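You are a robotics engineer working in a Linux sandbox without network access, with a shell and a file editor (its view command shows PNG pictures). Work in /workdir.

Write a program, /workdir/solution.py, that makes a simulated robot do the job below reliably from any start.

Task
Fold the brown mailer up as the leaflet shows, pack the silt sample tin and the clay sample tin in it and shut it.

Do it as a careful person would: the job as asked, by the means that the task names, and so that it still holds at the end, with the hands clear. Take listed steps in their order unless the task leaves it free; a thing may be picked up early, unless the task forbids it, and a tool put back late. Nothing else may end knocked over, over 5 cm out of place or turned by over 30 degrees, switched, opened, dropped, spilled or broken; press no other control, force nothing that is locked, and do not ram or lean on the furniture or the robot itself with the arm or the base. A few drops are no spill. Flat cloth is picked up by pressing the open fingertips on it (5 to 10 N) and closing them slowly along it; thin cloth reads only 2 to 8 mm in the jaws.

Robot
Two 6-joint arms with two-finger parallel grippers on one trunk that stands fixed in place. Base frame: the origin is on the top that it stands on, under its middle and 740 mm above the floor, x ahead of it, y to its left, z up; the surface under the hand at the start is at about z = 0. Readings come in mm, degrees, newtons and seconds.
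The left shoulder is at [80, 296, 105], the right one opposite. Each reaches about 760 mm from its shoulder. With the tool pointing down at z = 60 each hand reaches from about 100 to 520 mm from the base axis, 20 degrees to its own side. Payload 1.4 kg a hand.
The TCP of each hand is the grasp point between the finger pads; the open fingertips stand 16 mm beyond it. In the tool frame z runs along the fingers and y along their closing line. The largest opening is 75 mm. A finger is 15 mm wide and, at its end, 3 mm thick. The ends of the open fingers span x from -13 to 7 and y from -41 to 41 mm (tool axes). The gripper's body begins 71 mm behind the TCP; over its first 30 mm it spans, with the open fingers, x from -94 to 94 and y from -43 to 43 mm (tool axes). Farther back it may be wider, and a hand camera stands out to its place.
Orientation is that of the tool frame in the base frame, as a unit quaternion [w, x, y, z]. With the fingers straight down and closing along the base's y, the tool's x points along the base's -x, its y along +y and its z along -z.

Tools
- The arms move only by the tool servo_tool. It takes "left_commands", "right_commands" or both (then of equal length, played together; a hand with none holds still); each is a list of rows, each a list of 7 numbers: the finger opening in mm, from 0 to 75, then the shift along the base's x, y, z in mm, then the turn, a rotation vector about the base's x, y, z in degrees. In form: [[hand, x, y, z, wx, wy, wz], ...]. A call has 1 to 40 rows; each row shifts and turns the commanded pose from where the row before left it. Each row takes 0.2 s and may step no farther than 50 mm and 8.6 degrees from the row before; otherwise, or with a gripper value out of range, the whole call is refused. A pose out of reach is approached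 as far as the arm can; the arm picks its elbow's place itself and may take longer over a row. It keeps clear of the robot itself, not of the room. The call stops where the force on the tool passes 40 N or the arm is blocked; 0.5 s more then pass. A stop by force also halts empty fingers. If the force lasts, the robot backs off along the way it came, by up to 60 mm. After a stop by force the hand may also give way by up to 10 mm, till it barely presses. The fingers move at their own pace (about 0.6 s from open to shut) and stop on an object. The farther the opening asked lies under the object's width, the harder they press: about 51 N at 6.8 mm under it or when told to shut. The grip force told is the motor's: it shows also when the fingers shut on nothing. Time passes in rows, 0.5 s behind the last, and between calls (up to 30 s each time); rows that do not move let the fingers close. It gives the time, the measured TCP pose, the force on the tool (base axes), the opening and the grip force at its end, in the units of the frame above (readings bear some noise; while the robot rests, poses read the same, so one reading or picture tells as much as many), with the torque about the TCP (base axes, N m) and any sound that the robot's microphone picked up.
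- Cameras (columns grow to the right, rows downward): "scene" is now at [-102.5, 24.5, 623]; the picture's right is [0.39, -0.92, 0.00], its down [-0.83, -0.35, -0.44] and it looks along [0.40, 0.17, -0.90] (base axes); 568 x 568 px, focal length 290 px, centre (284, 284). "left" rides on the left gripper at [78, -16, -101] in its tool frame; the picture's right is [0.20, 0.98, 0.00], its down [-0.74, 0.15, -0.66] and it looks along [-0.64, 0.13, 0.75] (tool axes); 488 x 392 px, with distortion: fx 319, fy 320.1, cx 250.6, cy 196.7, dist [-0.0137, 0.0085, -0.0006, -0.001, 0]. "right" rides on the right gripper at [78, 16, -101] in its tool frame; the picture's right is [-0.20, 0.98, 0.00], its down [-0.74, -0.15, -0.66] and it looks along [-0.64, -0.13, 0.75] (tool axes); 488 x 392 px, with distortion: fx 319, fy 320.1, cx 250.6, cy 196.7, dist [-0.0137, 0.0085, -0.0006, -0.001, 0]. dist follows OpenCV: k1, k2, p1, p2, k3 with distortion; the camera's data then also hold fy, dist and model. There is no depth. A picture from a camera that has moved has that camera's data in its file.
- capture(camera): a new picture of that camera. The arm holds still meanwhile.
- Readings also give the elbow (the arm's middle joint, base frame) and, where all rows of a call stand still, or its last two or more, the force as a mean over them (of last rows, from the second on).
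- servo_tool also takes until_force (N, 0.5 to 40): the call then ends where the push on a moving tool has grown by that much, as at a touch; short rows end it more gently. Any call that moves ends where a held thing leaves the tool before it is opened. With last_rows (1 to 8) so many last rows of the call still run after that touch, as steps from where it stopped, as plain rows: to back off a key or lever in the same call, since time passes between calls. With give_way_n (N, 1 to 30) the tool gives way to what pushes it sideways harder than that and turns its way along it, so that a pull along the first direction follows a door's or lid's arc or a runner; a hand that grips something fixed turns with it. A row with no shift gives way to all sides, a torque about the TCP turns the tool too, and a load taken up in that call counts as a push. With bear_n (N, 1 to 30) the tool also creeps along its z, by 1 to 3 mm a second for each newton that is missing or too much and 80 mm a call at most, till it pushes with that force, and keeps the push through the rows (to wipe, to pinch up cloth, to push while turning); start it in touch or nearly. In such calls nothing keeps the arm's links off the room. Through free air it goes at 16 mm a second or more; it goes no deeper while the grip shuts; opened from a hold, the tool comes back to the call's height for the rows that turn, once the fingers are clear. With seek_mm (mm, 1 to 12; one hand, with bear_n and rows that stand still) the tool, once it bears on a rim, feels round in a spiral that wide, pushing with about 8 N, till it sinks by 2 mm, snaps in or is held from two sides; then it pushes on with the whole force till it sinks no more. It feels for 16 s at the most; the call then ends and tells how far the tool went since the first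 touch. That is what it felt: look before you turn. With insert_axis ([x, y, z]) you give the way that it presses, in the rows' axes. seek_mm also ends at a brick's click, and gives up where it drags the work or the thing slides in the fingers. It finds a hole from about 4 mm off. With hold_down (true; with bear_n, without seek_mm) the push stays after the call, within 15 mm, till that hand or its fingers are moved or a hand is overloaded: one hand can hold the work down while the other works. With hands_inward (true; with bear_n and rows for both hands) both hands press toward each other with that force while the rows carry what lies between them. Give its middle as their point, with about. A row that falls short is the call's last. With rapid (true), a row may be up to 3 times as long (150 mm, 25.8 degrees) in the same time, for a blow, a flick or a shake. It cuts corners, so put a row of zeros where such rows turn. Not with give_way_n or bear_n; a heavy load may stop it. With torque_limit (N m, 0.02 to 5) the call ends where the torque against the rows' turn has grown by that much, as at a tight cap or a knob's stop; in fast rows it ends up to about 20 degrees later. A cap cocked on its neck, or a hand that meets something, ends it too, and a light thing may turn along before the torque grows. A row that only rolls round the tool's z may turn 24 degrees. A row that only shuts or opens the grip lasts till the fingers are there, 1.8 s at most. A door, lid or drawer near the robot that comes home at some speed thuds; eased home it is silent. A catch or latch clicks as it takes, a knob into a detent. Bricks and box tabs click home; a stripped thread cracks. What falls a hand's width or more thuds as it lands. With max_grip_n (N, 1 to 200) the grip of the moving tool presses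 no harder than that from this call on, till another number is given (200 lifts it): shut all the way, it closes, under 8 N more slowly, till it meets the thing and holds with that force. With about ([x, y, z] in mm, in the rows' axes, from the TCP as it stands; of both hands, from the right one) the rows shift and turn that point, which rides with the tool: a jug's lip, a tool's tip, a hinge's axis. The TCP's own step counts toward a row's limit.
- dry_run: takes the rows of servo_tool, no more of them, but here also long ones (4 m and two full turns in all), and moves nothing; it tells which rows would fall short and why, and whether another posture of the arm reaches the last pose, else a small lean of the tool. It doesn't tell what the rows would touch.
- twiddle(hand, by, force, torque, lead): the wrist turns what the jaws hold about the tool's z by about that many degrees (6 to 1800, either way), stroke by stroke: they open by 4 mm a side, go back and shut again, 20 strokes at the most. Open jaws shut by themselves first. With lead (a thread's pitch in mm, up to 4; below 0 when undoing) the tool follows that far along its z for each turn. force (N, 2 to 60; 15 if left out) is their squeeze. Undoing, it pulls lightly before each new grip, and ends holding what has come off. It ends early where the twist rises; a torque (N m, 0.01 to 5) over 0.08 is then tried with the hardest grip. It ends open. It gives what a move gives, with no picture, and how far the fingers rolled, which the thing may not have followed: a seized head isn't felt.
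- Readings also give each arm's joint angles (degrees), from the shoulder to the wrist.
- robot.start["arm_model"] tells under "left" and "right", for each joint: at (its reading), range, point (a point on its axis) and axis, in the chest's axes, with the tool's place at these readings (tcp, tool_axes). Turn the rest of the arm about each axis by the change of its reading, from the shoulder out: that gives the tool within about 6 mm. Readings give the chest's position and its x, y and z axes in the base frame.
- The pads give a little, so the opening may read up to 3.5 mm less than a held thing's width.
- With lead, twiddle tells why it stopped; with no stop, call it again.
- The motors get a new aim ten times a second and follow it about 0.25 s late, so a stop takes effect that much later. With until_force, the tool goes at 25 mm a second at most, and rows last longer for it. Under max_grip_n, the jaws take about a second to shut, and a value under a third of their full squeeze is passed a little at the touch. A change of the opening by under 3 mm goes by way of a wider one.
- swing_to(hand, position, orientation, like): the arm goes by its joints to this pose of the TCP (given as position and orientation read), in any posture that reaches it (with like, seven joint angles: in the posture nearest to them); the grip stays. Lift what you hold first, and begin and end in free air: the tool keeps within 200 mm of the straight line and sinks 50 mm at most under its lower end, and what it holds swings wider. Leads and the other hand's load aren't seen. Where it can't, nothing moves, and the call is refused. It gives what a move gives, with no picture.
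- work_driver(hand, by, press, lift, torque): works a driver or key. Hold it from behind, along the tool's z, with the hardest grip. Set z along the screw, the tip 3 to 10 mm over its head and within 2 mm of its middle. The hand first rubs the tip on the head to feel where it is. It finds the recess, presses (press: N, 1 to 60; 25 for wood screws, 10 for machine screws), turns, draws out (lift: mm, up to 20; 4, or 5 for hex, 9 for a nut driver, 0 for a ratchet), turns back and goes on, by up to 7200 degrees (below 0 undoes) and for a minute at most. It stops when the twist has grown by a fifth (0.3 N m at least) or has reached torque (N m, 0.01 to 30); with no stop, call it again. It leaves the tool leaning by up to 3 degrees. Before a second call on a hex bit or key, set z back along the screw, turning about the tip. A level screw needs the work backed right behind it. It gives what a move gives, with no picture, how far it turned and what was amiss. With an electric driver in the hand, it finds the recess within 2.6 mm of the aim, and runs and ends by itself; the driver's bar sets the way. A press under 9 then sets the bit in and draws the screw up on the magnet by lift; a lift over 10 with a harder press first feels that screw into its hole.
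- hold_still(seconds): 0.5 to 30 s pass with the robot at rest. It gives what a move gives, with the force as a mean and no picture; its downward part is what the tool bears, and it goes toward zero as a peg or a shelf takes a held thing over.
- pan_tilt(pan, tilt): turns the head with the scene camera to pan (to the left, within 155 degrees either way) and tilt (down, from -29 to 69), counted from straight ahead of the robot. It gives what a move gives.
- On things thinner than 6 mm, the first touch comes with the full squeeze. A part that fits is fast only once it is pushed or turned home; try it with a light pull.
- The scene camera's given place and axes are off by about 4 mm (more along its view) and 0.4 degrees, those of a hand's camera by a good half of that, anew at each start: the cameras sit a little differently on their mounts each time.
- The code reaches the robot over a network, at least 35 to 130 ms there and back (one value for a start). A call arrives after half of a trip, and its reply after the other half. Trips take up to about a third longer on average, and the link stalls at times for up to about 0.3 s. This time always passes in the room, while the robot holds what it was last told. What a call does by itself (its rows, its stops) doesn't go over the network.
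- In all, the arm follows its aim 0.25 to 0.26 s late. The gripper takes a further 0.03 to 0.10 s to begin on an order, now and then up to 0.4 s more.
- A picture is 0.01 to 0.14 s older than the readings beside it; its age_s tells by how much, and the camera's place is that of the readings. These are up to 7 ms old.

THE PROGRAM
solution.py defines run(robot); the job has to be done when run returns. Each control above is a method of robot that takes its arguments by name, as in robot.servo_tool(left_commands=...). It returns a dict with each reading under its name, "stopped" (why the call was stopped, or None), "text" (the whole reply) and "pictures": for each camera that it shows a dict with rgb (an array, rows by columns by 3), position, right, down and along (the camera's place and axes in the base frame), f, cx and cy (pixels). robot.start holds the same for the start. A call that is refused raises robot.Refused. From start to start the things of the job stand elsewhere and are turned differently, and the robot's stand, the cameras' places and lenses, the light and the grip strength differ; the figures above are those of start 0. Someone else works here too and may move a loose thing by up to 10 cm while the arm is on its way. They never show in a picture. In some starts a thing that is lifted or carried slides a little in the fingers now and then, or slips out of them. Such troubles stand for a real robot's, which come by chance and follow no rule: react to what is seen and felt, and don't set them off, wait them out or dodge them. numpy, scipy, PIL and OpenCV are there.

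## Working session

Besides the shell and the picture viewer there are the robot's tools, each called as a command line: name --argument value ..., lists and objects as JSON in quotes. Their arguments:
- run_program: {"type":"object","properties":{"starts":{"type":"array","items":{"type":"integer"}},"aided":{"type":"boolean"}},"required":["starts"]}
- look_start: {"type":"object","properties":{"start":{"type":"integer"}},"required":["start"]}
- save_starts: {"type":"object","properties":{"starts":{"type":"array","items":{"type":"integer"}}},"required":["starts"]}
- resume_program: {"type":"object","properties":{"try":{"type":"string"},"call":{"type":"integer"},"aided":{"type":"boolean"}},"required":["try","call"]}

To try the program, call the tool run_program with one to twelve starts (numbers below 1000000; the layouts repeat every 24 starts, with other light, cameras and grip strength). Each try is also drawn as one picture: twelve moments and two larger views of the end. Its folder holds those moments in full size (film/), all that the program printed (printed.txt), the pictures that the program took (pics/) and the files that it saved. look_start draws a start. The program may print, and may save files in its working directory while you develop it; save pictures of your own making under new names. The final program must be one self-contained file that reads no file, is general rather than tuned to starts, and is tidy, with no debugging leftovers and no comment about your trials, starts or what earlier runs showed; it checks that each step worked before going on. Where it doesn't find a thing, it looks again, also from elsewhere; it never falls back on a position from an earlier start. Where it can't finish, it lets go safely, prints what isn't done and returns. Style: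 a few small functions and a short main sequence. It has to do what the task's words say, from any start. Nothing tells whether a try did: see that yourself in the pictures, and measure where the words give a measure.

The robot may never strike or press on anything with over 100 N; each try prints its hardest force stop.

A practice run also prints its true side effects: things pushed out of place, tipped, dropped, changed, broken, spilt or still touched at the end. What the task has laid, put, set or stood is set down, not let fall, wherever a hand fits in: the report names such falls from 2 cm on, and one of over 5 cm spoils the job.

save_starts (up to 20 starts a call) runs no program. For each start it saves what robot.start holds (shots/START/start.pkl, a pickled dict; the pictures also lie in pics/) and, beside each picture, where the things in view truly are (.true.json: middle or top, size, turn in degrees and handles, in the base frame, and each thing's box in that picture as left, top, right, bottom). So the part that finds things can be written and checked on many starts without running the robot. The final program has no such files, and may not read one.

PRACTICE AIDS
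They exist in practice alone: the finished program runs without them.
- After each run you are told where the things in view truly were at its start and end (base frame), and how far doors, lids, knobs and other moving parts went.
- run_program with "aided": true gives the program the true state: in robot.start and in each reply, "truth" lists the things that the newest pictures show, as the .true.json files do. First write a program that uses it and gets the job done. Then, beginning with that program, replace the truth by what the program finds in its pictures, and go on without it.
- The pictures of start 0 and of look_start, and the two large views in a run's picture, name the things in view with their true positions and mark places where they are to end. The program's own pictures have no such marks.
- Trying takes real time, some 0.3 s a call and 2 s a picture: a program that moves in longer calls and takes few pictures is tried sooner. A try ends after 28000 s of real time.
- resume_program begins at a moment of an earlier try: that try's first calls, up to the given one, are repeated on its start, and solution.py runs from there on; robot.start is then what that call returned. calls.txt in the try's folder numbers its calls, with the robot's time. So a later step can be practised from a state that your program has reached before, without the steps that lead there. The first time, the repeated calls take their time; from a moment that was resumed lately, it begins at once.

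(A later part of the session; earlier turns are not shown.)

```bash
cd /workdir; cat src/e_room.py src/g_strokes.py
```

```text
# ---------------------------------------------------------------- moving about

# Room to keep from the arm's own body, the other arm, the mailer, the table, the leaflet and the tins.
ROOM_IN_TRANSIT = vec(24, 18, 15, 20, 25, 15)
ROOM_AT_WORK = vec(6, 8, 3, 5, 12, 8)
PARK, READY = vec(12, -15, 95, 72, 90, 0), vec(20, -28, 112, 70, 90, 0)
IS_FINGER = np.arange(len(BALL_LINK)) >= len(BALLS)
FAR = 999.


def ball_gaps(centres, others, radii):
    squares = (centres ** 2).sum(-1)[..., None] + (others ** 2).sum(-1)[..., None, :]
    return (np.sqrt(np.maximum(squares - 2 * centres @ np.swapaxes(others, -1, -2), 0)) - radii).min(-1)


def body_gaps(centres):
    inner = BALL_LINK <= 1
    own = np.where(BALL_LINK >= 3, ball_gaps(centres, centres[..., inner, :], BALL_RADIUS[inner]), FAR)
    return np.minimum(own, ball_gaps(centres, STAND[:, :3], STAND[:, 3]))


def cheapest_path(nodes, intrusion, tests):
    """From the first posture to the second; legs are tested as they come into question. Also its worst intrusion."""
    lengths = (np.abs(nodes[:, None] - nodes) * [8, 8, 6, 4, 4, 3]).max(2)
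    costs, tested = lengths + 60, np.full(lengths.shape, np.nan)
    while True:
        spent = np.isfinite(tested).sum() > tests
        before, path = dijkstra(costs + spent * 1e6 * np.isnan(tested), indices=0, return_predecessors=True)[1], [1]
        while path[0]:
            path.insert(0, before[path[0]])
        untested = [(a, b) for a, b in zip(path, path[1:]) if np.isnan(tested[a, b])]
        if not untested:
            return tested[path[:-1], path[1:]].max(), nodes[path]
        for a, b in untested:
            tested[a, b] = intrusion(np.linspace(nodes[a], nodes[b], int(lengths[a, b] / 16) + 3)).max()
            costs[a, b] += 150 * tested[a, b]


class Job:
    """What is known of the things on the table, and the motions that keep clear of them."""

    def __init__(self, robot):
        self.rig = Rig(robot)
        self.mailer = self.leaflet = self.table = None
        self.tins = []
        self.sightings, self.lies = [], []
        self.random = np.random.default_rng(0)

    def gaps(self, hand, q, opening, alone=False):
        """The centres of the arm's balls, and how far each ball is from each kind of obstacle.

        Alone, the other arm counts as parked and the mailer as flat."""
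        other = OTHER[hand], PARK if alone else self.rig.q(OTHER[hand]), self.rig.gap[OTHER[hand]]
        read, true = ball_centres(hand, q, opening), self.rig.centres(hand, q, opening)
        gaps = np.full((*true.shape[:-1], 6), FAR)
        gaps[..., 0] = np.minimum(body_gaps(read), body_gaps(true) + 5)
        gaps[..., 1] = np.minimum(ball_gaps(read, ball_centres(*other), BALL_RADIUS),
                                  ball_gaps(true, self.rig.centres(*other), BALL_RADIUS) + 5)
        gaps[..., 3] = true[..., 2]
        if self.leaflet:
            gaps[..., 4] = leaflet_distance(self.leaflet, true)
        if self.tins:
            gaps[..., 5] = ball_gaps(true, np.array(self.tins) + Z * 8, TIN_RADIUS + 2)
        if self.mailer and not alone:
            gaps[..., 2] = self.mailer.distance(true)
        gaps[..., BALL_LINK == 0, :] = FAR
        return true, gaps - BALL_RADIUS[:, None]

    def ease(self, hand, tips, axes, opening=0, alone=False):
        """How much room the arm has to spare at these places; the fingers may touch what they work on."""
        q = self.rig.posture_for(hand, tips, axes)
        ease = 3 * spare(q) - 6
        reached = ease > 0
        if reached.any():
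            gaps = self.gaps(hand, q[reached], opening, alone)[1] - ROOM_AT_WORK
            gaps[:, IS_FINGER[:, None] & (np.arange(6) > 1) & (np.arange(6) != 4)] = FAR
            ease[reached] = np.minimum(ease[reached], gaps.min((1, 2)))
        return ease

    def best_of(self, options, alone=False):
        """Of options (hand, cost, equally many waypoints), the hand and waypoints with most room; None if none fits."""
        scored = []
        for hand in {option[0] for option in options}:
            own = [option for option in options if option[0] == hand]
            tips, axes = (np.array([[getattr(way, part) for way in ways] for *_, ways in own]) for part in ('tip', 'axes'))
            ease = self.ease(hand, tips, axes, own[0][2][0].gap, alone).min(1)
            scored += [(min(room, 25) - cost, hand, ways) for room, (_, cost, ways) in zip(ease, own) if room > 0]
        return max(scored, key=lambda s: s[0])[1:] if scored else None

    def vias(self, hand, start, goal, count):
        """Postures through which the arm might get round things."""
        vias = []
        for q in (start, goal):
            tool = tool_frame(hand, q)
            vias += [posture(hand, tool.p + shift, tool.R) for shift in (Z * 45, Z * 100, tool.R[:, 2] * -60)]
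            vias += [np.r_[READY[:4], q[4:]]]
        for along in (0, .5, 1):
            q = start + along * (goal - start)
            vias += [q + (READY - q) * [0, back, back, back, 0, 0] for back in (.3, .6, 1)]
        q = start + self.random.uniform(-.5, 1.5, (count, 1)).clip(0, 1) * (goal - start)
        far = self.random.random((count, 1)) ** 2
        q += (READY - q) * far * self.random.random((count, 6))
        vias = np.r_[vias, q + self.random.normal(size=(count, 6)) * [18, 12, 12, 20, 20, 30] * (.3 + far)]
        limit = np.maximum(np.abs(tool_frame(hand, np.array([start, goal])).p).max(0) + 20, (400, 400, 380))
        return vias[(spare(vias) > 4) & (np.abs(tool_frame(hand, vias).p) < limit).all(1)]

    def route(self, hand, goal, opening, blocked):
        """The postures of a short way to the goal that keeps clear of everything, and of the blocked postures."""
        start = self.rig.q(hand)
        end_centres, end_gaps = self.gaps(hand, np.array([start, goal]), opening)

        def intrusion(q):
            centres, gaps = self.gaps(hand, q, opening)
            away = norm(centres[:, None] - end_centres)[..., None]
            wanted = np.minimum(ROOM_IN_TRANSIT, (end_gaps - 1.5 + .15 * away).min(1))
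            return np.max([(wanted - gaps).max((1, 2)), 5 * (min(4, spare(start), spare(goal)) - spare(q)),
                           *(16 - np.abs(q - other).max(1) for other in blocked)], 0).clip(0)
        found = []
        for count in (50, 120, 250):
            vias = self.vias(hand, start, goal, count)
            found.append(cheapest_path(np.r_[[start, goal], vias[intrusion(vias) < 3]], intrusion, 3 * count))
            if found[-1][0] < 3:
                break
        worst, path = min(found, key=lambda f: f[0])
        return path if worst < 12 else None

    def travel(self, hand, goal, gap=None):
        gap = self.rig.gap[hand] if gap is None else gap
        blocked = []
        while spare(goal) > -2 and len(blocked) < 4:
            path = self.route(hand, goal, max(gap, self.rig.opening(hand)), blocked)
            if path is None:
                break
            rows = joint_rows(hand, path, gap)
            blocked.append(self.rig.first_blocked(hand, rows))
            if blocked[-1] is None:
                return self.rig.play({hand: rows})
        raise NoWay(f'no free way is found for the {hand} arm')

    def reach(self, hand, way):
        self.travel(hand, self.rig.posture_for(hand, way.tip, way.axes), way.gap)

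    def park(self, *hands):
        for hand in hands:
            places = np.array([PARK, READY, READY + [-15, -12, 10, 0, 0, 0]])
            room = np.minimum(self.gaps(hand, places, 75)[1].min((1, 2)), 40)
            goal = places[room.argmax()]
            if np.abs(goal - self.rig.q(hand)).max() > 1:
                self.travel(hand, goal)
            self.rig.realign(hand)

    def picture(self, camera):
        return self.rig.picture(camera, self.leaflet)[0]

    def look(self, **angles):
        """Finds where the mailer is now, and which of the given angles each named panel is at."""
        picture = self.picture('scene')

        def fitted(mailer):
            for name, tried in angles.items():
                mailer = search_angle(picture, mailer, name, tried)
            free = {'x': 10, 'y': 10, 'yaw': 5, **({'back': 4} if mailer['back'] > 10 else {})}
            return fit_outline(picture, mailer, free, (6, 4, 3, 2))
        mailer, _, share = fitted(self.mailer)
        if share < .7:
            other, _, other_share = fitted(search_pose(picture, self.mailer, 150, range(-40, 41, 5)))
            if other_share > share + .15 and agreement(picture, other)[0] > agreement(picture, mailer)[0]:
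                mailer, share = other, other_share
        if share < .5:
            raise Trouble('the mailer is not made out')
        self.mailer = mailer if 'back' in angles else mailer.but({'back': self.mailer['back']})
        return share

    def placed(self, hand, ways):
        """The right hand's waypoints in the mailer's frame, made this hand's in the base frame."""
        return [way.of(hand).placed(self.mailer.frame) for way in ways]

    def approach(self, hand, way):
        """Reaches a waypoint in the mailer's frame, and goes after the mailer if it is then seen elsewhere."""
        for _ in range(4):
            aimed, = self.placed(hand, [way])
            self.reach(hand, aimed)
            self.look()
            if norm(self.placed(hand, [way])[0].tip - aimed.tip) < 6:
                return
        raise Trouble('the mailer is not seen to stay in one place')

    def stroke(self, hand, ways, shift=0):
        self.rig.follow(hand, [way.moved(shift) for way in self.placed(hand, ways)])

    def lift(self, hand, height=45):
        here = self.rig.here(hand)
        self.rig.follow(hand, [here.moved(Z * 5, step=15), here.moved(Z * height, step=25)])

    def let_go(self, hand, gap=40):
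        here = self.rig.here(hand)
        self.rig.follow(hand, [replace(here, step=15), replace(here, gap=gap, stay=.4),
                               here.moved(Z * 40 - here.axes[:, 2] * 30, gap=gap, step=15)])


# ---------------------------------------------------------------- strokes, for the right hand in the mailer's frame

def spoke(out, angle):
    """The direction from a crease along a panel that lay towards the bearing out and is now folded up by the angle."""
    return heading(out) * np.cos(np.radians(angle)) + Z * np.sin(np.radians(angle))


def behind_lid(u, radius, angle, off=4):
    """A place just outside the back wall and lid when they stand at the angle."""
    return vec(u, 54, 1.5) + spoke(90, angle) * radius + spoke(90, angle - 90) * off


def prise_ways(crease, out, length, roll, squeeze, tilt, end):
    """From the table the fingertips press into a panel's edge and rise, so that friction takes the edge along."""
    def at(angle, sink, push):
        return Way(crease + spoke(out, angle) * length + heading(out) * 2.5 - Z * sink, aim(out, 1 - tilt * angle, roll),
                   0, push, 2, .2)
    return [at(0, 0, (0, 0, 0)).moved(heading(out) * 7), at(0, 2, -squeeze * heading(out))] + [
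        at(t, .5, 3 * spoke(out, t + 90) - squeeze * spoke(out, t)) for t in (8, 14, *range(20, end + 1, 5))]


def lid_lift_ways(start):
    """Lifts the lid and back wall from the start angle by the rear edge of the raised wing, and holds them past upright."""
    def axes(t):
        return rot(Y, np.interp(t, [0, 45], [12, 25])) @ aim(80, np.interp(t, [0, 45], [8, 0]), 180)

    def edge(t, radius, drop):
        return vec(98, 54, -drop) + spoke(90, t) * radius + spoke(90, t + 90) * 7

    def inwards(t):
        return -.4 * X - .915 * spoke(90, t)
    ways = [Way(edge(start, 159, 7), axes(start)), Way(edge(start, 146, 6), axes(start), 0, 5 * inwards(start), 3, .2)]
    ways += [Way(edge(t, 140, drop) + Y * 5, axes(t), 0, push * inwards(t) + 1.3 * spoke(90, t + 90) + Z * 2 * (t < 60), 4, .2)
             for t, push, drop in ((8, 4, 6), (18, 4, 6), (30, 3.6, 6), (42, 2.4, 6), (55, 1.2, 7), (70, 0, 11), (85, 0, 18))
             if t > start + 4]
    return ways + [Way(behind_lid(93, 118, 100, 2), axes(100), 0, 2 * spoke(90, 190), stay=10)] + [
        Way(behind_lid(*place), axes(100), step=10) for place in ((98, 122, 80), (98, 125, 65), (145, 125, 65))]


def front_ways(start):
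    """Gets under the front wall, which stands at the start angle, takes it over and presses it down inside."""
    crease, length, low = vec(-25, -54, 0), 54.5, 54.5 * np.sin(np.radians(start))

    def axes(t):
        return aim(-90, np.interp(t, [start, 110], [5, 30]), 90)

    def under(t, drop):
        lean = np.interp(t, [start, 110], [5, 30])
        return crease + spoke(-90, t) * length - Z * (drop - 1) - Y * (2.6 + drop * np.tan(np.radians(10 - lean)))

    def behind(t, radius):
        return crease + Z * 1.5 + spoke(-90, t) * radius + spoke(-90, t - 90) * 3.7
    ways = [Way(crease + vec(0, -length - 12, 1), axes(0)), Way(under(start, low), axes(start), 0, Y * 8.4, 3, .2)]
    ways += [Way(under(t, drop), axes(t), 0, 3 * spoke(-90, t + 90) - push * spoke(-90, t), 3, .2)
             for t, drop, push in (((start + 50) / 2, low, 12), (50, max(low, 12), 9.6), (70, 16, 3.6))]
    ways += [Way(behind(t, 38), axes(t), 0, push * spoke(-90, t + 90), 4, .2) for t, push in ((95, 4), (120, 5), (140, 8))]
    upright = aim(-90, 15, 90)
    ways += [Way(behind(115, 44), upright, step=4), Way(behind(125, 44), upright, step=4)]
    ways += [Way(behind(t, 44), upright, 0, push * spoke(-90, t + 90), 2, stay)
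             for t, push, stay in ((135, 4, .2), (140, 8, .2), (145, 14, .2), (150, 20, .2), (152, 26, 15))]
    return ways + [Way(behind(t, radius), upright) for t, radius in ((140, 48), (120, 48), (100, 48), (90, 75))]


def back_ways(start):
    """Takes the lid from the start angle far over the base, so that the back wall springs back to upright."""
    def axes(t):
        return rot(Y, np.interp(t, [90, 130], [25, 18])) @ aim(85, np.interp(t, [46, 100], [3, 5]), 180)

    def under(t, off):
        return behind_lid(76, 148, t, 0) + vec(0, off, -14)
    ways = [Way(under(start, 25) + (45, 0, 20), axes(0)), Way(under(start, 20), axes(0), step=12)]
    ways += [Way(under(t, 5), axes(t), 0, push * spoke(90, t + 90)) for t, push in ((start, 0), (65, 1.5), (85, 2.5))
             if t >= start]
    ways += [Way(behind_lid(u, radius, t), axes(t), 0, push * spoke(90, t + 90))
             for t, radius, u, push in ((100, 126, 71, 2.5), (120, 100, 61, 3), (128, 70, 56, 3), (131, 46, 56, 4))]
    ways += [Way(behind_lid(56, 46, 148), axes(148), 0, 9 * spoke(90, 238), 2, 12)]
    ways += [Way(behind_lid(u, radius, t, 5), axes(t), step=8)
             for t, radius, u in ((135, 50, 56), (122, 100, 66), (102, 126, 76), (78, 135, 79))]
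    return ways + [Way(behind_lid(145, 135, 78), axes(72), step=15)]


def upright_ways(start):
    """Pushes the flap from behind till the back wall, which leans outwards at the start angle, is upright."""
    axes = aim(-10, 45, 10)
    first, last = (Way(behind_lid(50, 185, t), axes, step=15) for t in (start - 11, 80))
    return [first.moved((45, 0, 45)), first, Way(behind_lid(50, 185, 93), axes, step=9, stay=1.4), last,
            last.moved((110, 0, 20), step=25)]


def ear_ways(wall, angles, height, first, last, stay):
    """Pushes an ear through the angles; the hand turns from the first (azimuth, lean, roll) to the last."""
    def at(t, off=4.5, push=0, **more):
        ear = Mailer({wall: 87, f'right {wall} ear': t}).panels[f'right {wall} ear']
        axes = aim(*(np.interp(t, [angles[0], angles[-1]], ends) for ends in zip(first, last)))
        return Way(ear.out(vec(119, (54 + height) * (1 if wall == 'back' else -1), 1.5 - off)), axes, 0, ear.R @ Z * push,
                   **more)
    beside, rest = at(angles[0], 15, step=10), angles[-1] * .57
    return [beside.moved(beside.axes[:, 2] * -48), beside,
            *(at(t, push=2, step=5) for t in angles[:-1]), at(angles[-1], push=3, step=5, stay=stay),
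            at((angles[-1] + rest) / 2, step=8), at(rest - 14, step=8), at(rest - 14, step=15).moved((25, 0, 30))]


BACK_EAR_OVER = ear_ways('back', (-46, -23, 0, 25, 50, 72, 95), 22, (50, 20, -90), (-2, 53, -107), 1.4)
BACK_EAR_HOME = ear_ways('back', (44, 66, 90, 113, 136, 158), 25, (-5, 50, 38), (-25, 39, 82), 10)
FRONT_EAR_HOME = ear_ways('front', (-50, -26, -2, 23, 48, 73, 98, 123, 147), 29, (-45, 30, 160), (13, 49, 5), 10)


def pinched_turn(path, stay_at, stay):
    """Pinches a panel at the first of the path's places and axes, takes it along the path and lets it go."""
    ways = [Way(*place, stay=stay * (k == stay_at)) for k, place in enumerate(path)]
    first, last = ways[0], ways[-1]
    return [first.moved(first.axes[:, 2] * -58, gap=44), replace(first, gap=44, step=12), replace(first, stay=.8),
            *ways[1:], replace(last, gap=24, stay=.4), last.moved(last.axes[:, 2] * -58, gap=24, step=12)]


def wing_back_ways():
    """Flattens the wing that was prised up, as it would be in the side wall's way."""
    return pinched_turn([(vec(77, 54, 118) + heading(-t) * 20, aim(-t, 45, 0)) for t in (22, 3, -16, -35, -19, -3)], 3, 5)


def flap_ways():
    def at(t):
        return vec(54, 54, 56.4) + rot(X, -t / 10.8) @ Z * 104.7 + rot(X, t) @ Z * 24, rot(X, t) @ aim(0, 90, 0)
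    return pinched_turn([at(t) for t in (*np.linspace(0, 108, 6), 65)], 5, 7)


def wing_ways():
    """One finger sweeps the wing round to the inside of the lid; then the jaws shut on both."""
    axes = aim(0, 80, 0)

    def sweep(u, v, gap, push=(0, 0), **more):
        return Way(vec(u, v + gap / 2 + 1.5, 106), axes, gap, (*push, 0), **more)

    def squeeze(u, gap, **more):
        return Way(vec(u, 56 - gap / 2, 106), axes, gap, **more)
    return [sweep(150, 84, 54).moved(Z * 15), sweep(106, 84, 54, step=12),
            *(sweep(*place) for place in ((108, 50, 54, (0, -1.5)), (108, 34, 54, (0, -2.5)), (101, 21, 54, (-1, -2)),
                                          (89, 15, 54, (-2, -1)), (74, 19, 54, (-2, 0)), (63, 25, 42, (-2, 1)),
                                          (56, 30, 33, (-1, 1)))),
            squeeze(51, 24, push=-X, stay=.4), squeeze(49, 12, stay=8), squeeze(70, 36, step=8),
            squeeze(125, 44, step=8).moved(Z * 15)]


def front_grip(u, lean):
    """The jaws shut on the upright front wall."""
    return Way(vec(u, -54, 28), aim(0, lean, 0))


def tumble_ways(grip):
    """Rolls the mailer, held by the front wall, onto its side wall and back, which breaks that crease."""
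    crease = vec(88.3, 0, 0)
    return [Way(crease + rot(Y, t) @ (grip.tip - crease), rot(Y, t) @ grip.axes, 0, -5 * Z, 8, 5 * (t == 62))
            for t in (*np.linspace(0, 62, 10)[1:], *np.linspace(62, 0, 8)[1:])]


def lifting(u, z, side, lean, gap, push, step=6):
    """The inner finger is at u and z; the tool leans to the side and to the front."""
    axes = rot(Y, side) @ aim(-90, lean, 0)
    return Way(vec(u, -6, z) + axes[:, 1] * np.sign(axes[0, 1]) * gap / 2, axes, gap, vec(*push), step)


def astride(u, v, z, gap, push=0, step=4, stay=0):
    return Way(vec(u, v, z), aim(-90, 38, 0), gap, -push * Z, step, stay)


# The inner finger lifts the side wall and bends its lining over; from the top if the lining is bent already.
SIDE_UP = [lifting(*place) for place in (
    (215, 50, 30, 15, 0, (0, 0, 0)), (195, 28, 30, 15, 0, (0, 0, 0), 12), (170, 36, 30, 15, 0, (0, 0, 0)),
    (152, 55, 30, 26.5, 0, (-1, 0, 0)), (130, 68, 30, 38, 0, (-2, 0, 0)), (110, 76, 22.5, 38, 14, (-2, 0, 0)),
    (92, 82, 15, 38, 28, (-2, 0, 0)), (74, 82, 7.5, 38, 42, (-2, 0, 0)), (63, 72, 0, 38, 42, (-2, 0, -1)))]
SIDE_UP_AGAIN = [lifting(*place) for place in (
    (125, 95, 30, 38, 56, (0, 0, 0)), (88, 62, 30, 38, 56, (0, 0, 0), 10), (70, 62, 22, 38, 42, (-1, 0, 0)),
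    (63, 56, 8, 38, 38, (-1, 0, -1)))]
# The jaws straddle the side wall, fold its lining down inside and close in on both.
LINING_DOWN = [astride(84, -6, 52, 42, 3, stay=.4), astride(82, -6, 36, 42, 3), astride(78, 0, 22, 40, 1),
               astride(76, 0, 11, 38, stay=.4), astride(78, 0, 11, 27, step=10, stay=.8), astride(80, 0, 14, 21, step=10, stay=.8)]
SIDE_LEAVE = [astride(84, 0, 12, 0, stay=1), astride(84, 0, 12, 30, stay=.8), astride(84, -26, 75, 30, step=12)]


def tab_ways(gap):
    """The jaws shut to the gap and draw the lining down, so that its tabs go into their slots."""
    return [astride(82, -2, 17, 15, step=10, stay=.8), astride(84, -4, 23, 12.5, step=10), astride(84, -4, 23, gap, stay=.8),
            astride(84, 3, 9, gap, step=2, stay=.4)]


def shut_ways():
    """One finger lies on the lid and the other keeps the flap folded under until it is behind the front wall."""
    def down(angle):
        return rot(X, angle) @ -Z

    def ridge(lid):
        return vec(0, 54, 56.4) - 104.7 * down(lid)

    def axes(tilt, lid):
        return rot(X, tilt) @ aim(0, np.interp(lid, [20, 73], [40, 8]), 0)

    def fork(lid, flap, tilt, gap=None, push=2.5):
        pad = ridge(lid) + 26 * down(lid + flap - 180) + 1.5 * down(lid + flap - 270)
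        gap = gap or (1.5 - (pad - ridge(lid)) @ down(lid + 90)) / (down(tilt + 90) @ down(lid + 90))
        return Way(pad + down(tilt + 90) * gap / 2, axes(tilt, lid), gap, -push * Z)

    def press(lid, tilt, gap, push, stay=0):
        return Way(ridge(lid) + 24 * down(lid) + 1.5 * down(lid + 90) - down(tilt + 90) * gap / 2, axes(tilt, lid), gap,
                   -push * down(lid + 90), stay=stay)
    return [Way(vec(10, 54, 205), axes(0, 0), 50), fork(0, 66, 0, 50, 0), fork(8, 90, 0, 45, 3), fork(15, 112, 0, 36, 4),
            fork(22, 130, 0), fork(35, 135, 10), fork(50, 135, 25), fork(62, 135, 35), replace(fork(73, 135, 42), stay=.6),
            press(73, 38, 45, 2), press(76, 28, 60, 2, .6), press(83, 20, 60, 3), press(90, 15, 60, 8, 10),
            press(90, 15, 60, 0).moved(Z * 8), press(90, 15, 60, 0).moved(Z * 70, step=12)]
```

```bash
cd /workdir; cat src/a_geometry.py src/d_rig.py
```

```text
"""Folds the brown mailer as its leaflet shows, packs the two sample tins in it and shuts it.

Units are mm, degrees and newtons. The mailer's own frame has its origin under the middle of the base panel, u towards
the right side wall, v towards the lid and z up. Strokes are written in that frame for the right hand and are
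mirrored for the left.
"""
import re
from contextlib import suppress
from dataclasses import dataclass, replace

import cv2
import numpy as np
from scipy.ndimage import distance_transform_edt, map_coordinates
from scipy.optimize import least_squares
from scipy.sparse.csgraph import dijkstra
from scipy.spatial.transform import Rotation

X, Y, Z = np.eye(3)
SIDE = {'left': 1, 'right': -1}
OTHER = {'left': 'right', 'right': 'left'}


class Trouble(Exception):
    """A step did not work."""


class NoWay(Trouble):
    """An arm cannot get to a place, and has not moved."""


# ---------------------------------------------------------------- geometry

def vec(*values):
    return np.array(values, float)


def norm(v):
    return np.linalg.norm(v, axis=-1)


def heading(degrees):
    a = np.radians(degrees)
    return np.stack([np.cos(a), np.sin(a), 0 * a], -1)


def bearing(v):
    return np.degrees(np.arctan2(v[..., 1], v[..., 0]))


def wrap(degrees):
    return (degrees + 180) % 360 - 180


def rot(axis, degrees):
    a, k = np.radians(degrees)[..., None, None], np.cross(np.eye(3), axis)
    return np.eye(3) + np.sin(a) * k + (1 - np.cos(a)) * (k @ k)


def from_rotvec(degrees):
    return Rotation.from_rotvec(degrees, degrees=True).as_matrix()


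def to_rotvec(R):
    return Rotation.from_matrix(R).as_rotvec(degrees=True)


def apply(R, v):
    return (R @ v[..., None])[..., 0]


def aim(azimuth, lean, roll):
    """Tool axes with the wrist leaning towards the azimuth; the camera is at azimuth + roll."""
    return rot(Z, azimuth) @ rot(Y, lean) @ rot(Z, roll) @ np.diag([1., -1, -1])


@dataclass
class Frame:
    p: np.ndarray
    R: np.ndarray

    def out(self, points):
        return points @ self.R.T + self.p

    def into(self, points):
        return (points - self.p) @ self.R

    def __matmul__(self, inner):
        return Frame(self.out(inner.p), self.R @ inner.R)

    def inverse(self):
        return Frame(-self.p @ self.R, self.R.T)


def nudged(values):
    """The frame of a shift and a rotation vector."""
    return Frame(values[:3], from_rotvec(values[3:6]))


# ---------------------------------------------------------------- the arms' shape

LINKS = np.array([(20, 0, 41), (0, 0, 264), (-60, 0, 245), (0, 0, 73.5), (0, 0, 0), (44.2, 0, 166.5)])
LIMITS = np.array([(-148, -88, 28, -88, 2, -118), (173, 118, 175, 88, 178, 118)], float)
STIFFNESS = vec(250, 330, 330, 17, 17, 9)  # of the joints, N m per radian
MASSES = ((1, (0, 0, 132), 1.4), (2, (-30, 0, 122), 1.0), (3, (0, 0, 37), .45), (5, (0, 0, 20), .4),
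          (5, (10, 0, 90), .7))
TIP = vec(1, 0, 14.2)  # between the fingertips, from the TCP

# Balls that cover the robot: link (6: from the TCP), middle as on the left arm, radius.
BALLS = np.array(
    [(0, 0, 0, 0, 45), (0, 12, 0, 38, 54)] + [(1, 0, 0, z, 38) for z in (50, 100, 150, 200)] + [(1, 0, 0, 264, 50)]
    + [(2, -50, 0, 10, 42)] + [(2, -60, 0, z, 33) for z in (60, 110, 160, 205)]
    + [(3, 0, 0, 0, 47), (3, -20, 0, 36, 37), (3, -66, 0, 72, 46), (4, 0, 0, -8, 32), (4, 0, 0, 30, 30)]
    + [(6, -44, 0, -102, 30)] + [(6, x, y, -72, 17) for x in (-80, -45, -10) for y in (-28, 0, 28)]
    + [(6, 85, -17, -109, 19), (6, 55, -13, -108, 11), (6, 30, -10, -108, 11), (6, 5, -8, -108, 11)], float)
FINGER_BALLS = np.array([(1, 1, 11, 6), (-3, 2, 1, 9), (-3, 4, -14, 10), (-19, 4, -13, 9), (-5, 7, -33, 12),
                         (-28, 7, -31, 12), (-7, 11, -51, 14), (-42, 11, -49, 14)], float)
BALL_LINK = np.r_[BALLS[:, 0], [6] * 2 * len(FINGER_BALLS)].astype(int)
BALL_RADIUS = np.r_[BALLS[:, 4], FINGER_BALLS[:, 3], FINGER_BALLS[:, 3]]
STAND = np.array([(-9, 0, 28, 56), (-14, 0, 84, 41)] + [(8 - z * .27, 0, z, 27) for z in range(125, 600, 35)]
                 + [(58, y, 12, 46) for y in (-370, -230, 230, 370)], float)


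def arm_base(hand):
    return vec(60, 300 * SIDE[hand], 0)


def chain(hand, q):
    """Places of the six joints and the TCP, the links' axes and the joints' axes, for any array of postures."""
    s, q = SIDE[hand], np.asarray(q, float) - [0, 0, 0, 0, 90, 0]
    local = np.array([-s * Z, Y, Y, Y, -s * X, -s * Z])
    R = [rot(local[0], q[..., 0])]
    for j in range(1, 6):
        R.append(R[-1] @ rot(local[j], q[..., j]))
    R = np.stack(R, -3)
    steps = apply(R, LINKS)
    points = arm_base(hand) + 64 * Z + np.cumsum(np.insert(steps, 0, 0, axis=-2), -2)
    return points, R, apply(R, local)


def tool_frame(hand, q):
    points, R, _ = chain(hand, q)
    return Frame(points[..., 6, :], R[..., 5, :, :])


def posture(hand, p, R):
    """Joint angles that put the TCP at p with axes R."""
    s, upper, fore = SIDE[hand], norm(LINKS[1]), norm(LINKS[2])
    wrist = p - R @ LINKS[5] - arm_base(hand)
    yaw = bearing(wrist)
    R = rot(Z, -yaw) @ R
    bend = np.degrees(np.arcsin(np.clip(-R[..., 1, 2], -1, 1)))
    pitch = (np.degrees(np.arctan2(R[..., 0, 2], R[..., 2, 2])) + 45) % 360 - 45
    roll = bearing((rot(X, -bend) @ rot(Y, -pitch) @ R)[..., 0])
    r = norm(wrist[..., :2]) - 20 - 73.5 * np.sin(np.radians(pitch))
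    z = wrist[..., 2] - 105 - 73.5 * np.cos(np.radians(pitch))
    stretch = (r * r + z * z - upper ** 2 - fore ** 2) / (2 * upper * fore)
    knee = np.arccos(np.clip(stretch, -1, 1))
    shoulder = np.degrees(np.arctan2(r, z) - np.arctan2(fore * np.sin(knee), upper + fore * np.cos(knee)))
    elbow = np.degrees(knee + np.arctan2(60, 245))
    return np.stack([-s * yaw, shoulder, elbow, pitch - shoulder - elbow, 90 - s * bend, -s * roll], -1)


def spare(q):
    """How many degrees the joints keep from their limits, and from bringing the wrist over the arm's base."""
    out = np.sin(np.radians(np.cumsum(q[..., 1:4], -1) - [0, 13.8, 0])) @ [264, 252, 73.5] + 20
    return np.minimum(np.minimum(q - LIMITS[0], LIMITS[1] - q).min(-1), (out - 45) / 4)


def ball_centres(hand, q, gap):
    points, R, _ = chain(hand, q)
    finger = FINGER_BALLS[:, :3] + Y * gap / 2
    local = np.r_[BALLS[:, 1:4], finger, finger * [1, -1, 1]] * [1, SIDE[hand], 1]
    return points[..., BALL_LINK, :] + apply(R[..., np.minimum(BALL_LINK, 5), :, :], local)


def weight_torques(hand, q):
    points, R, axes = chain(hand, q)
    torques = np.zeros(np.shape(q))
    for link, middle, mass in MASSES:
        lever = (points[..., link, :] + R[..., link, :, :] @ middle)[..., None, :] - points[..., :6, :]
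        torques += (np.cross(lever, -Z * mass * 9.81e-3) * axes).sum(-1) * (np.arange(6) <= link)
    return torques


# An arm's errors: joint offsets (6), sag per N m (4), shift and tilt of its base (5), its camera's mount (6).
ARM_ERROR_MEAN = np.r_[[0] * 6, .1, .1, .6, .6, [0] * 11]
ARM_ERROR_SPREAD = np.r_[[3] * 6, .1, .1, .3, .5, 8, 8, 8, 1, 1, 2, 2, 2, .3, .3, .3]
ARM_HEIGHT_ERROR = np.eye(21)[12]
HEAD_ERROR_SPREAD = vec(3, 3, 5, .4, .4, .4)


def joint_errors(hand, q, errors):
    return errors[:6] + np.r_[0, errors[6:10], 0] * weight_torques(hand, q)


def stand_error(hand, errors):
    return nudged(np.r_[arm_base(hand) + errors[10:13], errors[13:15], 0]) @ Frame(-arm_base(hand), np.eye(3))


def true_tool(hand, reading, errors):
    """Where the tool truly is when it reads so."""
    q = posture(hand, reading.p, reading.R)
    return stand_error(hand, errors) @ tool_frame(hand, q + joint_errors(hand, q, errors))


# ---------------------------------------------------------------- the robot

@dataclass
class Way:
    """A waypoint: the place between the fingertips, the tool's axes, the opening, the force to push with,
    the length of the steps that lead there and the seconds to stay."""
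    tip: np.ndarray
    axes: np.ndarray
    gap: float = 0
    push: tuple = (0, 0, 0)
    step: float = 6
    stay: float = 0

    def placed(self, frame):
        return replace(self, tip=frame.out(self.tip), axes=frame.R @ self.axes, push=frame.R @ self.push)

    def moved(self, shift, **changes):
        return replace(self, tip=self.tip + shift, **changes)

    def of(self, hand):
        """The right hand's waypoint, mirrored if it is for the left."""
        if hand == 'right':
            return self
        flip = np.diag([-1., 1, 1])
        return replace(self, tip=flip @ self.tip, axes=flip @ self.axes * [1, -1, 1], push=flip @ self.push)


def between(start, end, gap, step):
    """Rows (frame, opening) that lead straight from one frame to another."""
    turn = to_rotvec(end.R @ start.R.T)
    count = max(1, int(np.ceil(max(norm(end.p - start.p) / step, norm(turn) / 7))))
    return [(Frame(start.p + (end.p - start.p) * k, from_rotvec(turn * k) @ start.R), gap)
            for k in np.arange(1, count + 1) / count]


def steps_from(last, rows):
    """Rows (frame, opening) as the shifts and turns that the robot takes."""
    frames = [last] + [frame for frame, _ in rows]
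    return [np.r_[gap, b.p - a.p, to_rotvec(b.R @ a.R.T)].tolist() for a, (b, gap) in zip(frames, rows)]


def joint_rows(hand, postures, gap):
    """Rows that lead by the joints from the first of these postures through the others."""
    rows = []
    for start, end in zip(postures, postures[1:]):
        for count in range(1, 200):
            tool = tool_frame(hand, np.linspace(start, end, count + 1))
            turns = to_rotvec(tool.R[1:] @ tool.R[:-1].transpose(0, 2, 1))
            if norm(np.diff(tool.p, axis=0)).max() < 38 and norm(turns).max() < 8.2:
                break
        rows += rows[-1:] + [(Frame(p, R), gap) for p, R in zip(tool.p[1:], tool.R[1:])]
    return rows


class Rig:
    """The robot as it truly stands and moves. Postures are joint angles as they are commanded and read."""

    def __init__(self, robot):
        self.robot, self.reading = robot, robot.start
        self.errors = {'left': ARM_ERROR_MEAN, 'right': ARM_ERROR_MEAN, 'scene': np.zeros(6)}
        self.sent = {hand: self.read(hand) for hand in SIDE}
        self.gap = dict.fromkeys(SIDE, 75.)
        self.lenses = {hand: Picture(robot.start['pictures'][hand]) for hand in SIDE}
        self.mounts = {hand: self.read(hand).inverse() @ self.lenses[hand].camera for hand in SIDE}
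        self.astray = set(SIDE)  # hands whose command is known only from a reading
        self.clicks = 0

    def call(self, name, **arguments):
        reply = getattr(self.robot, name)(**arguments)
        if 'clock' in reply:
            self.reading = reply
        self.clicks += reply['text'].count('click')
        return reply

    def read(self, hand):
        return Frame(vec(*self.reading[f'{hand}_position']),
                     Rotation.from_quat(np.roll(self.reading[f'{hand}_orientation'], -1)).as_matrix())

    def opening(self, hand):
        return self.reading[f'{hand}_finger_gap']

    def q(self, hand):
        return posture(hand, self.sent[hand].p, self.sent[hand].R)

    def here(self, hand):
        """The waypoint at which the hand truly is."""
        tool = true_tool(hand, self.read(hand), self.errors[hand])
        return Way(tool.out(TIP), tool.R, self.gap[hand])

    def centres(self, hand, q, gap):
        errors = self.errors[hand]
        return stand_error(hand, errors).out(ball_centres(hand, q + joint_errors(hand, q, errors), gap))

    def posture_for(self, hand, tip, axes):
        stand = stand_error(hand, self.errors[hand])
        q = true = posture(hand, stand.into(tip - axes @ TIP), stand.R.T @ axes)
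        for _ in range(2):
            q = true - joint_errors(hand, q, self.errors[hand])
        return q

    def command(self, hand, way):
        """The frame to send, which lies beyond the waypoint by as much as the joints give under the push."""
        q = self.posture_for(hand, way.tip, way.axes)
        if spare(q) < -2:
            raise Trouble(f'the {hand} hand cannot reach there')
        points, R, axes = chain(hand, q)
        torques = np.cross(axes, points[6] + R[5] @ TIP - points[:6]) @ way.push / 1000
        return tool_frame(hand, q + np.degrees(torques / STIFFNESS))

    def force(self, hand):
        """What the fingertips push with."""
        return -vec(*self.reading[f'{hand}_wrist_force'])

    def play(self, rows, **options):
        """Sends rows (frame, opening) by hand; a hand with fewer stays at its last. False if a touch ended them."""
        while any(rows.values()):
            count = min(40, max(map(len, rows.values())))
            meant = {hand: (rows.get(hand, []) + (rows.get(hand) or [(self.sent[hand], self.gap[hand])])[-1:] * count)
                     for hand in SIDE}
            commands = {f'{hand}_commands': steps_from(self.sent[hand], meant[hand][:count]) for hand in rows}
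            for hand in rows:
                self.sent[hand], self.gap[hand] = meant[hand][count - 1]
            reply = self.call('servo_tool', **commands, **options)
            stop = reply['stopped']
            if not stop and 'as far as the arm can' not in reply['text']:
                rows = {hand: part[count:] for hand, part in rows.items() if part[count:]}
                continue
            for hand in SIDE if stop else rows:
                self.sent[hand] = self.read(hand)
                self.astray.add(hand)
            if stop and 'held thing' in stop:
                done = int(re.search(r'row (\d+)', stop)[1])
                rows = {hand: between(self.sent[hand], *meant[hand][done - 1], 10) + rows.get(hand, [])[done:]
                        for hand in SIDE}
            elif stop and options:
                return False
            else:
                raise Trouble(stop or 'an arm fell short')
        return True

    def follow(self, hand, ways, **options):
        rows, last = [], self.sent[hand]
        for way in ways:
            frame = self.command(hand, way)
            rows += between(last, frame, way.gap, way.step)
            last = frame
            if way.stay < 2:
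                rows += rows[-1:] * round(way.stay / .2)
            else:
                self.play({hand: rows})
                self.call('hold_still', seconds=way.stay)
                rows = []
        return self.play({hand: rows}, **options)

    def first_blocked(self, hand, rows):
        """The posture of the first row that the robot says it would not get to; None if it gets to all."""
        rows = rows[::-(len(rows) // 40 + 1)][::-1]
        text = self.call('dry_run', **{f'{hand}_commands': steps_from(self.sent[hand], rows)})['text']
        for row in re.findall(r'\(row (\d+)', text):
            frame, _ = rows[int(row) - 1]
            return posture(hand, frame.p, frame.R)

    def realign(self, hand):
        """In free air: makes the command known again."""
        if hand in self.astray:
            frame = self.sent[hand]
            self.call('swing_to', hand=hand, position=frame.p.tolist(), like=self.reading[f'{hand}_joint angles'],
                      orientation=np.roll(Rotation.from_matrix(frame.R).as_quat(), 1).tolist())
            self.astray.remove(hand)

    def land(self, hand, way):
        """Feels for the surface at the waypoint and learns from its height. Gives the shift that takes the waypoint onto it."""
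        way = replace(way, push=(0, 0, 0))
        above = way.moved(Z * 7, step=15)
        self.follow(hand, [above])
        drift = (above.tip - self.here(hand).tip) * [.7, .7, 0]
        along, idle = way.axes[:, 2], self.force(hand)
        for depth in (3, 5.5, 8, 10.5, 13):
            self.follow(hand, [way.moved(drift + along * depth, step=3)])
            push = (self.force(hand) - idle) @ along
            if push > 4:
                high = self.here(hand).tip[2] - way.tip[2] + .05 * push
                self.errors[hand] = self.errors[hand] - high / 2 * ARM_HEIGHT_ERROR
                return drift + Z * high / 2
        self.follow(hand, [way.moved(Z * 45, step=15)])
        raise Trouble('no surface is felt under the fingertips')

    def pin(self, hand, way):
        """Presses the fingertips on the card with the waypoint's force."""
        way = way.moved(self.land(hand, way))
        for _ in range(5):
            self.follow(hand, [way])
            missing = self.force(hand)[2] - way.push[2]
            if missing < 3:
                return
            way = replace(way, tip=np.r_[self.here(hand).tip[:2], way.tip[2] - missing / 4])

    def picture(self, camera, leaflet=None, data=None):
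        """A picture with the camera's true frame, and the frame that was read."""
        picture = Picture(data or self.call('capture', camera=camera)['pictures'][camera])
        read = picture.camera
        picture.camera = true_camera(camera, read, camera in SIDE and self.read(camera), self.errors)
        arms = [np.c_[self.centres(hand, posture(hand, self.read(hand).p, self.read(hand).R), self.opening(hand)),
                      BALL_RADIUS * 1.1 + 4] for hand in SIDE]
        picture.hide(np.concatenate([*arms, STAND]), leaflet)
        return picture, read
```

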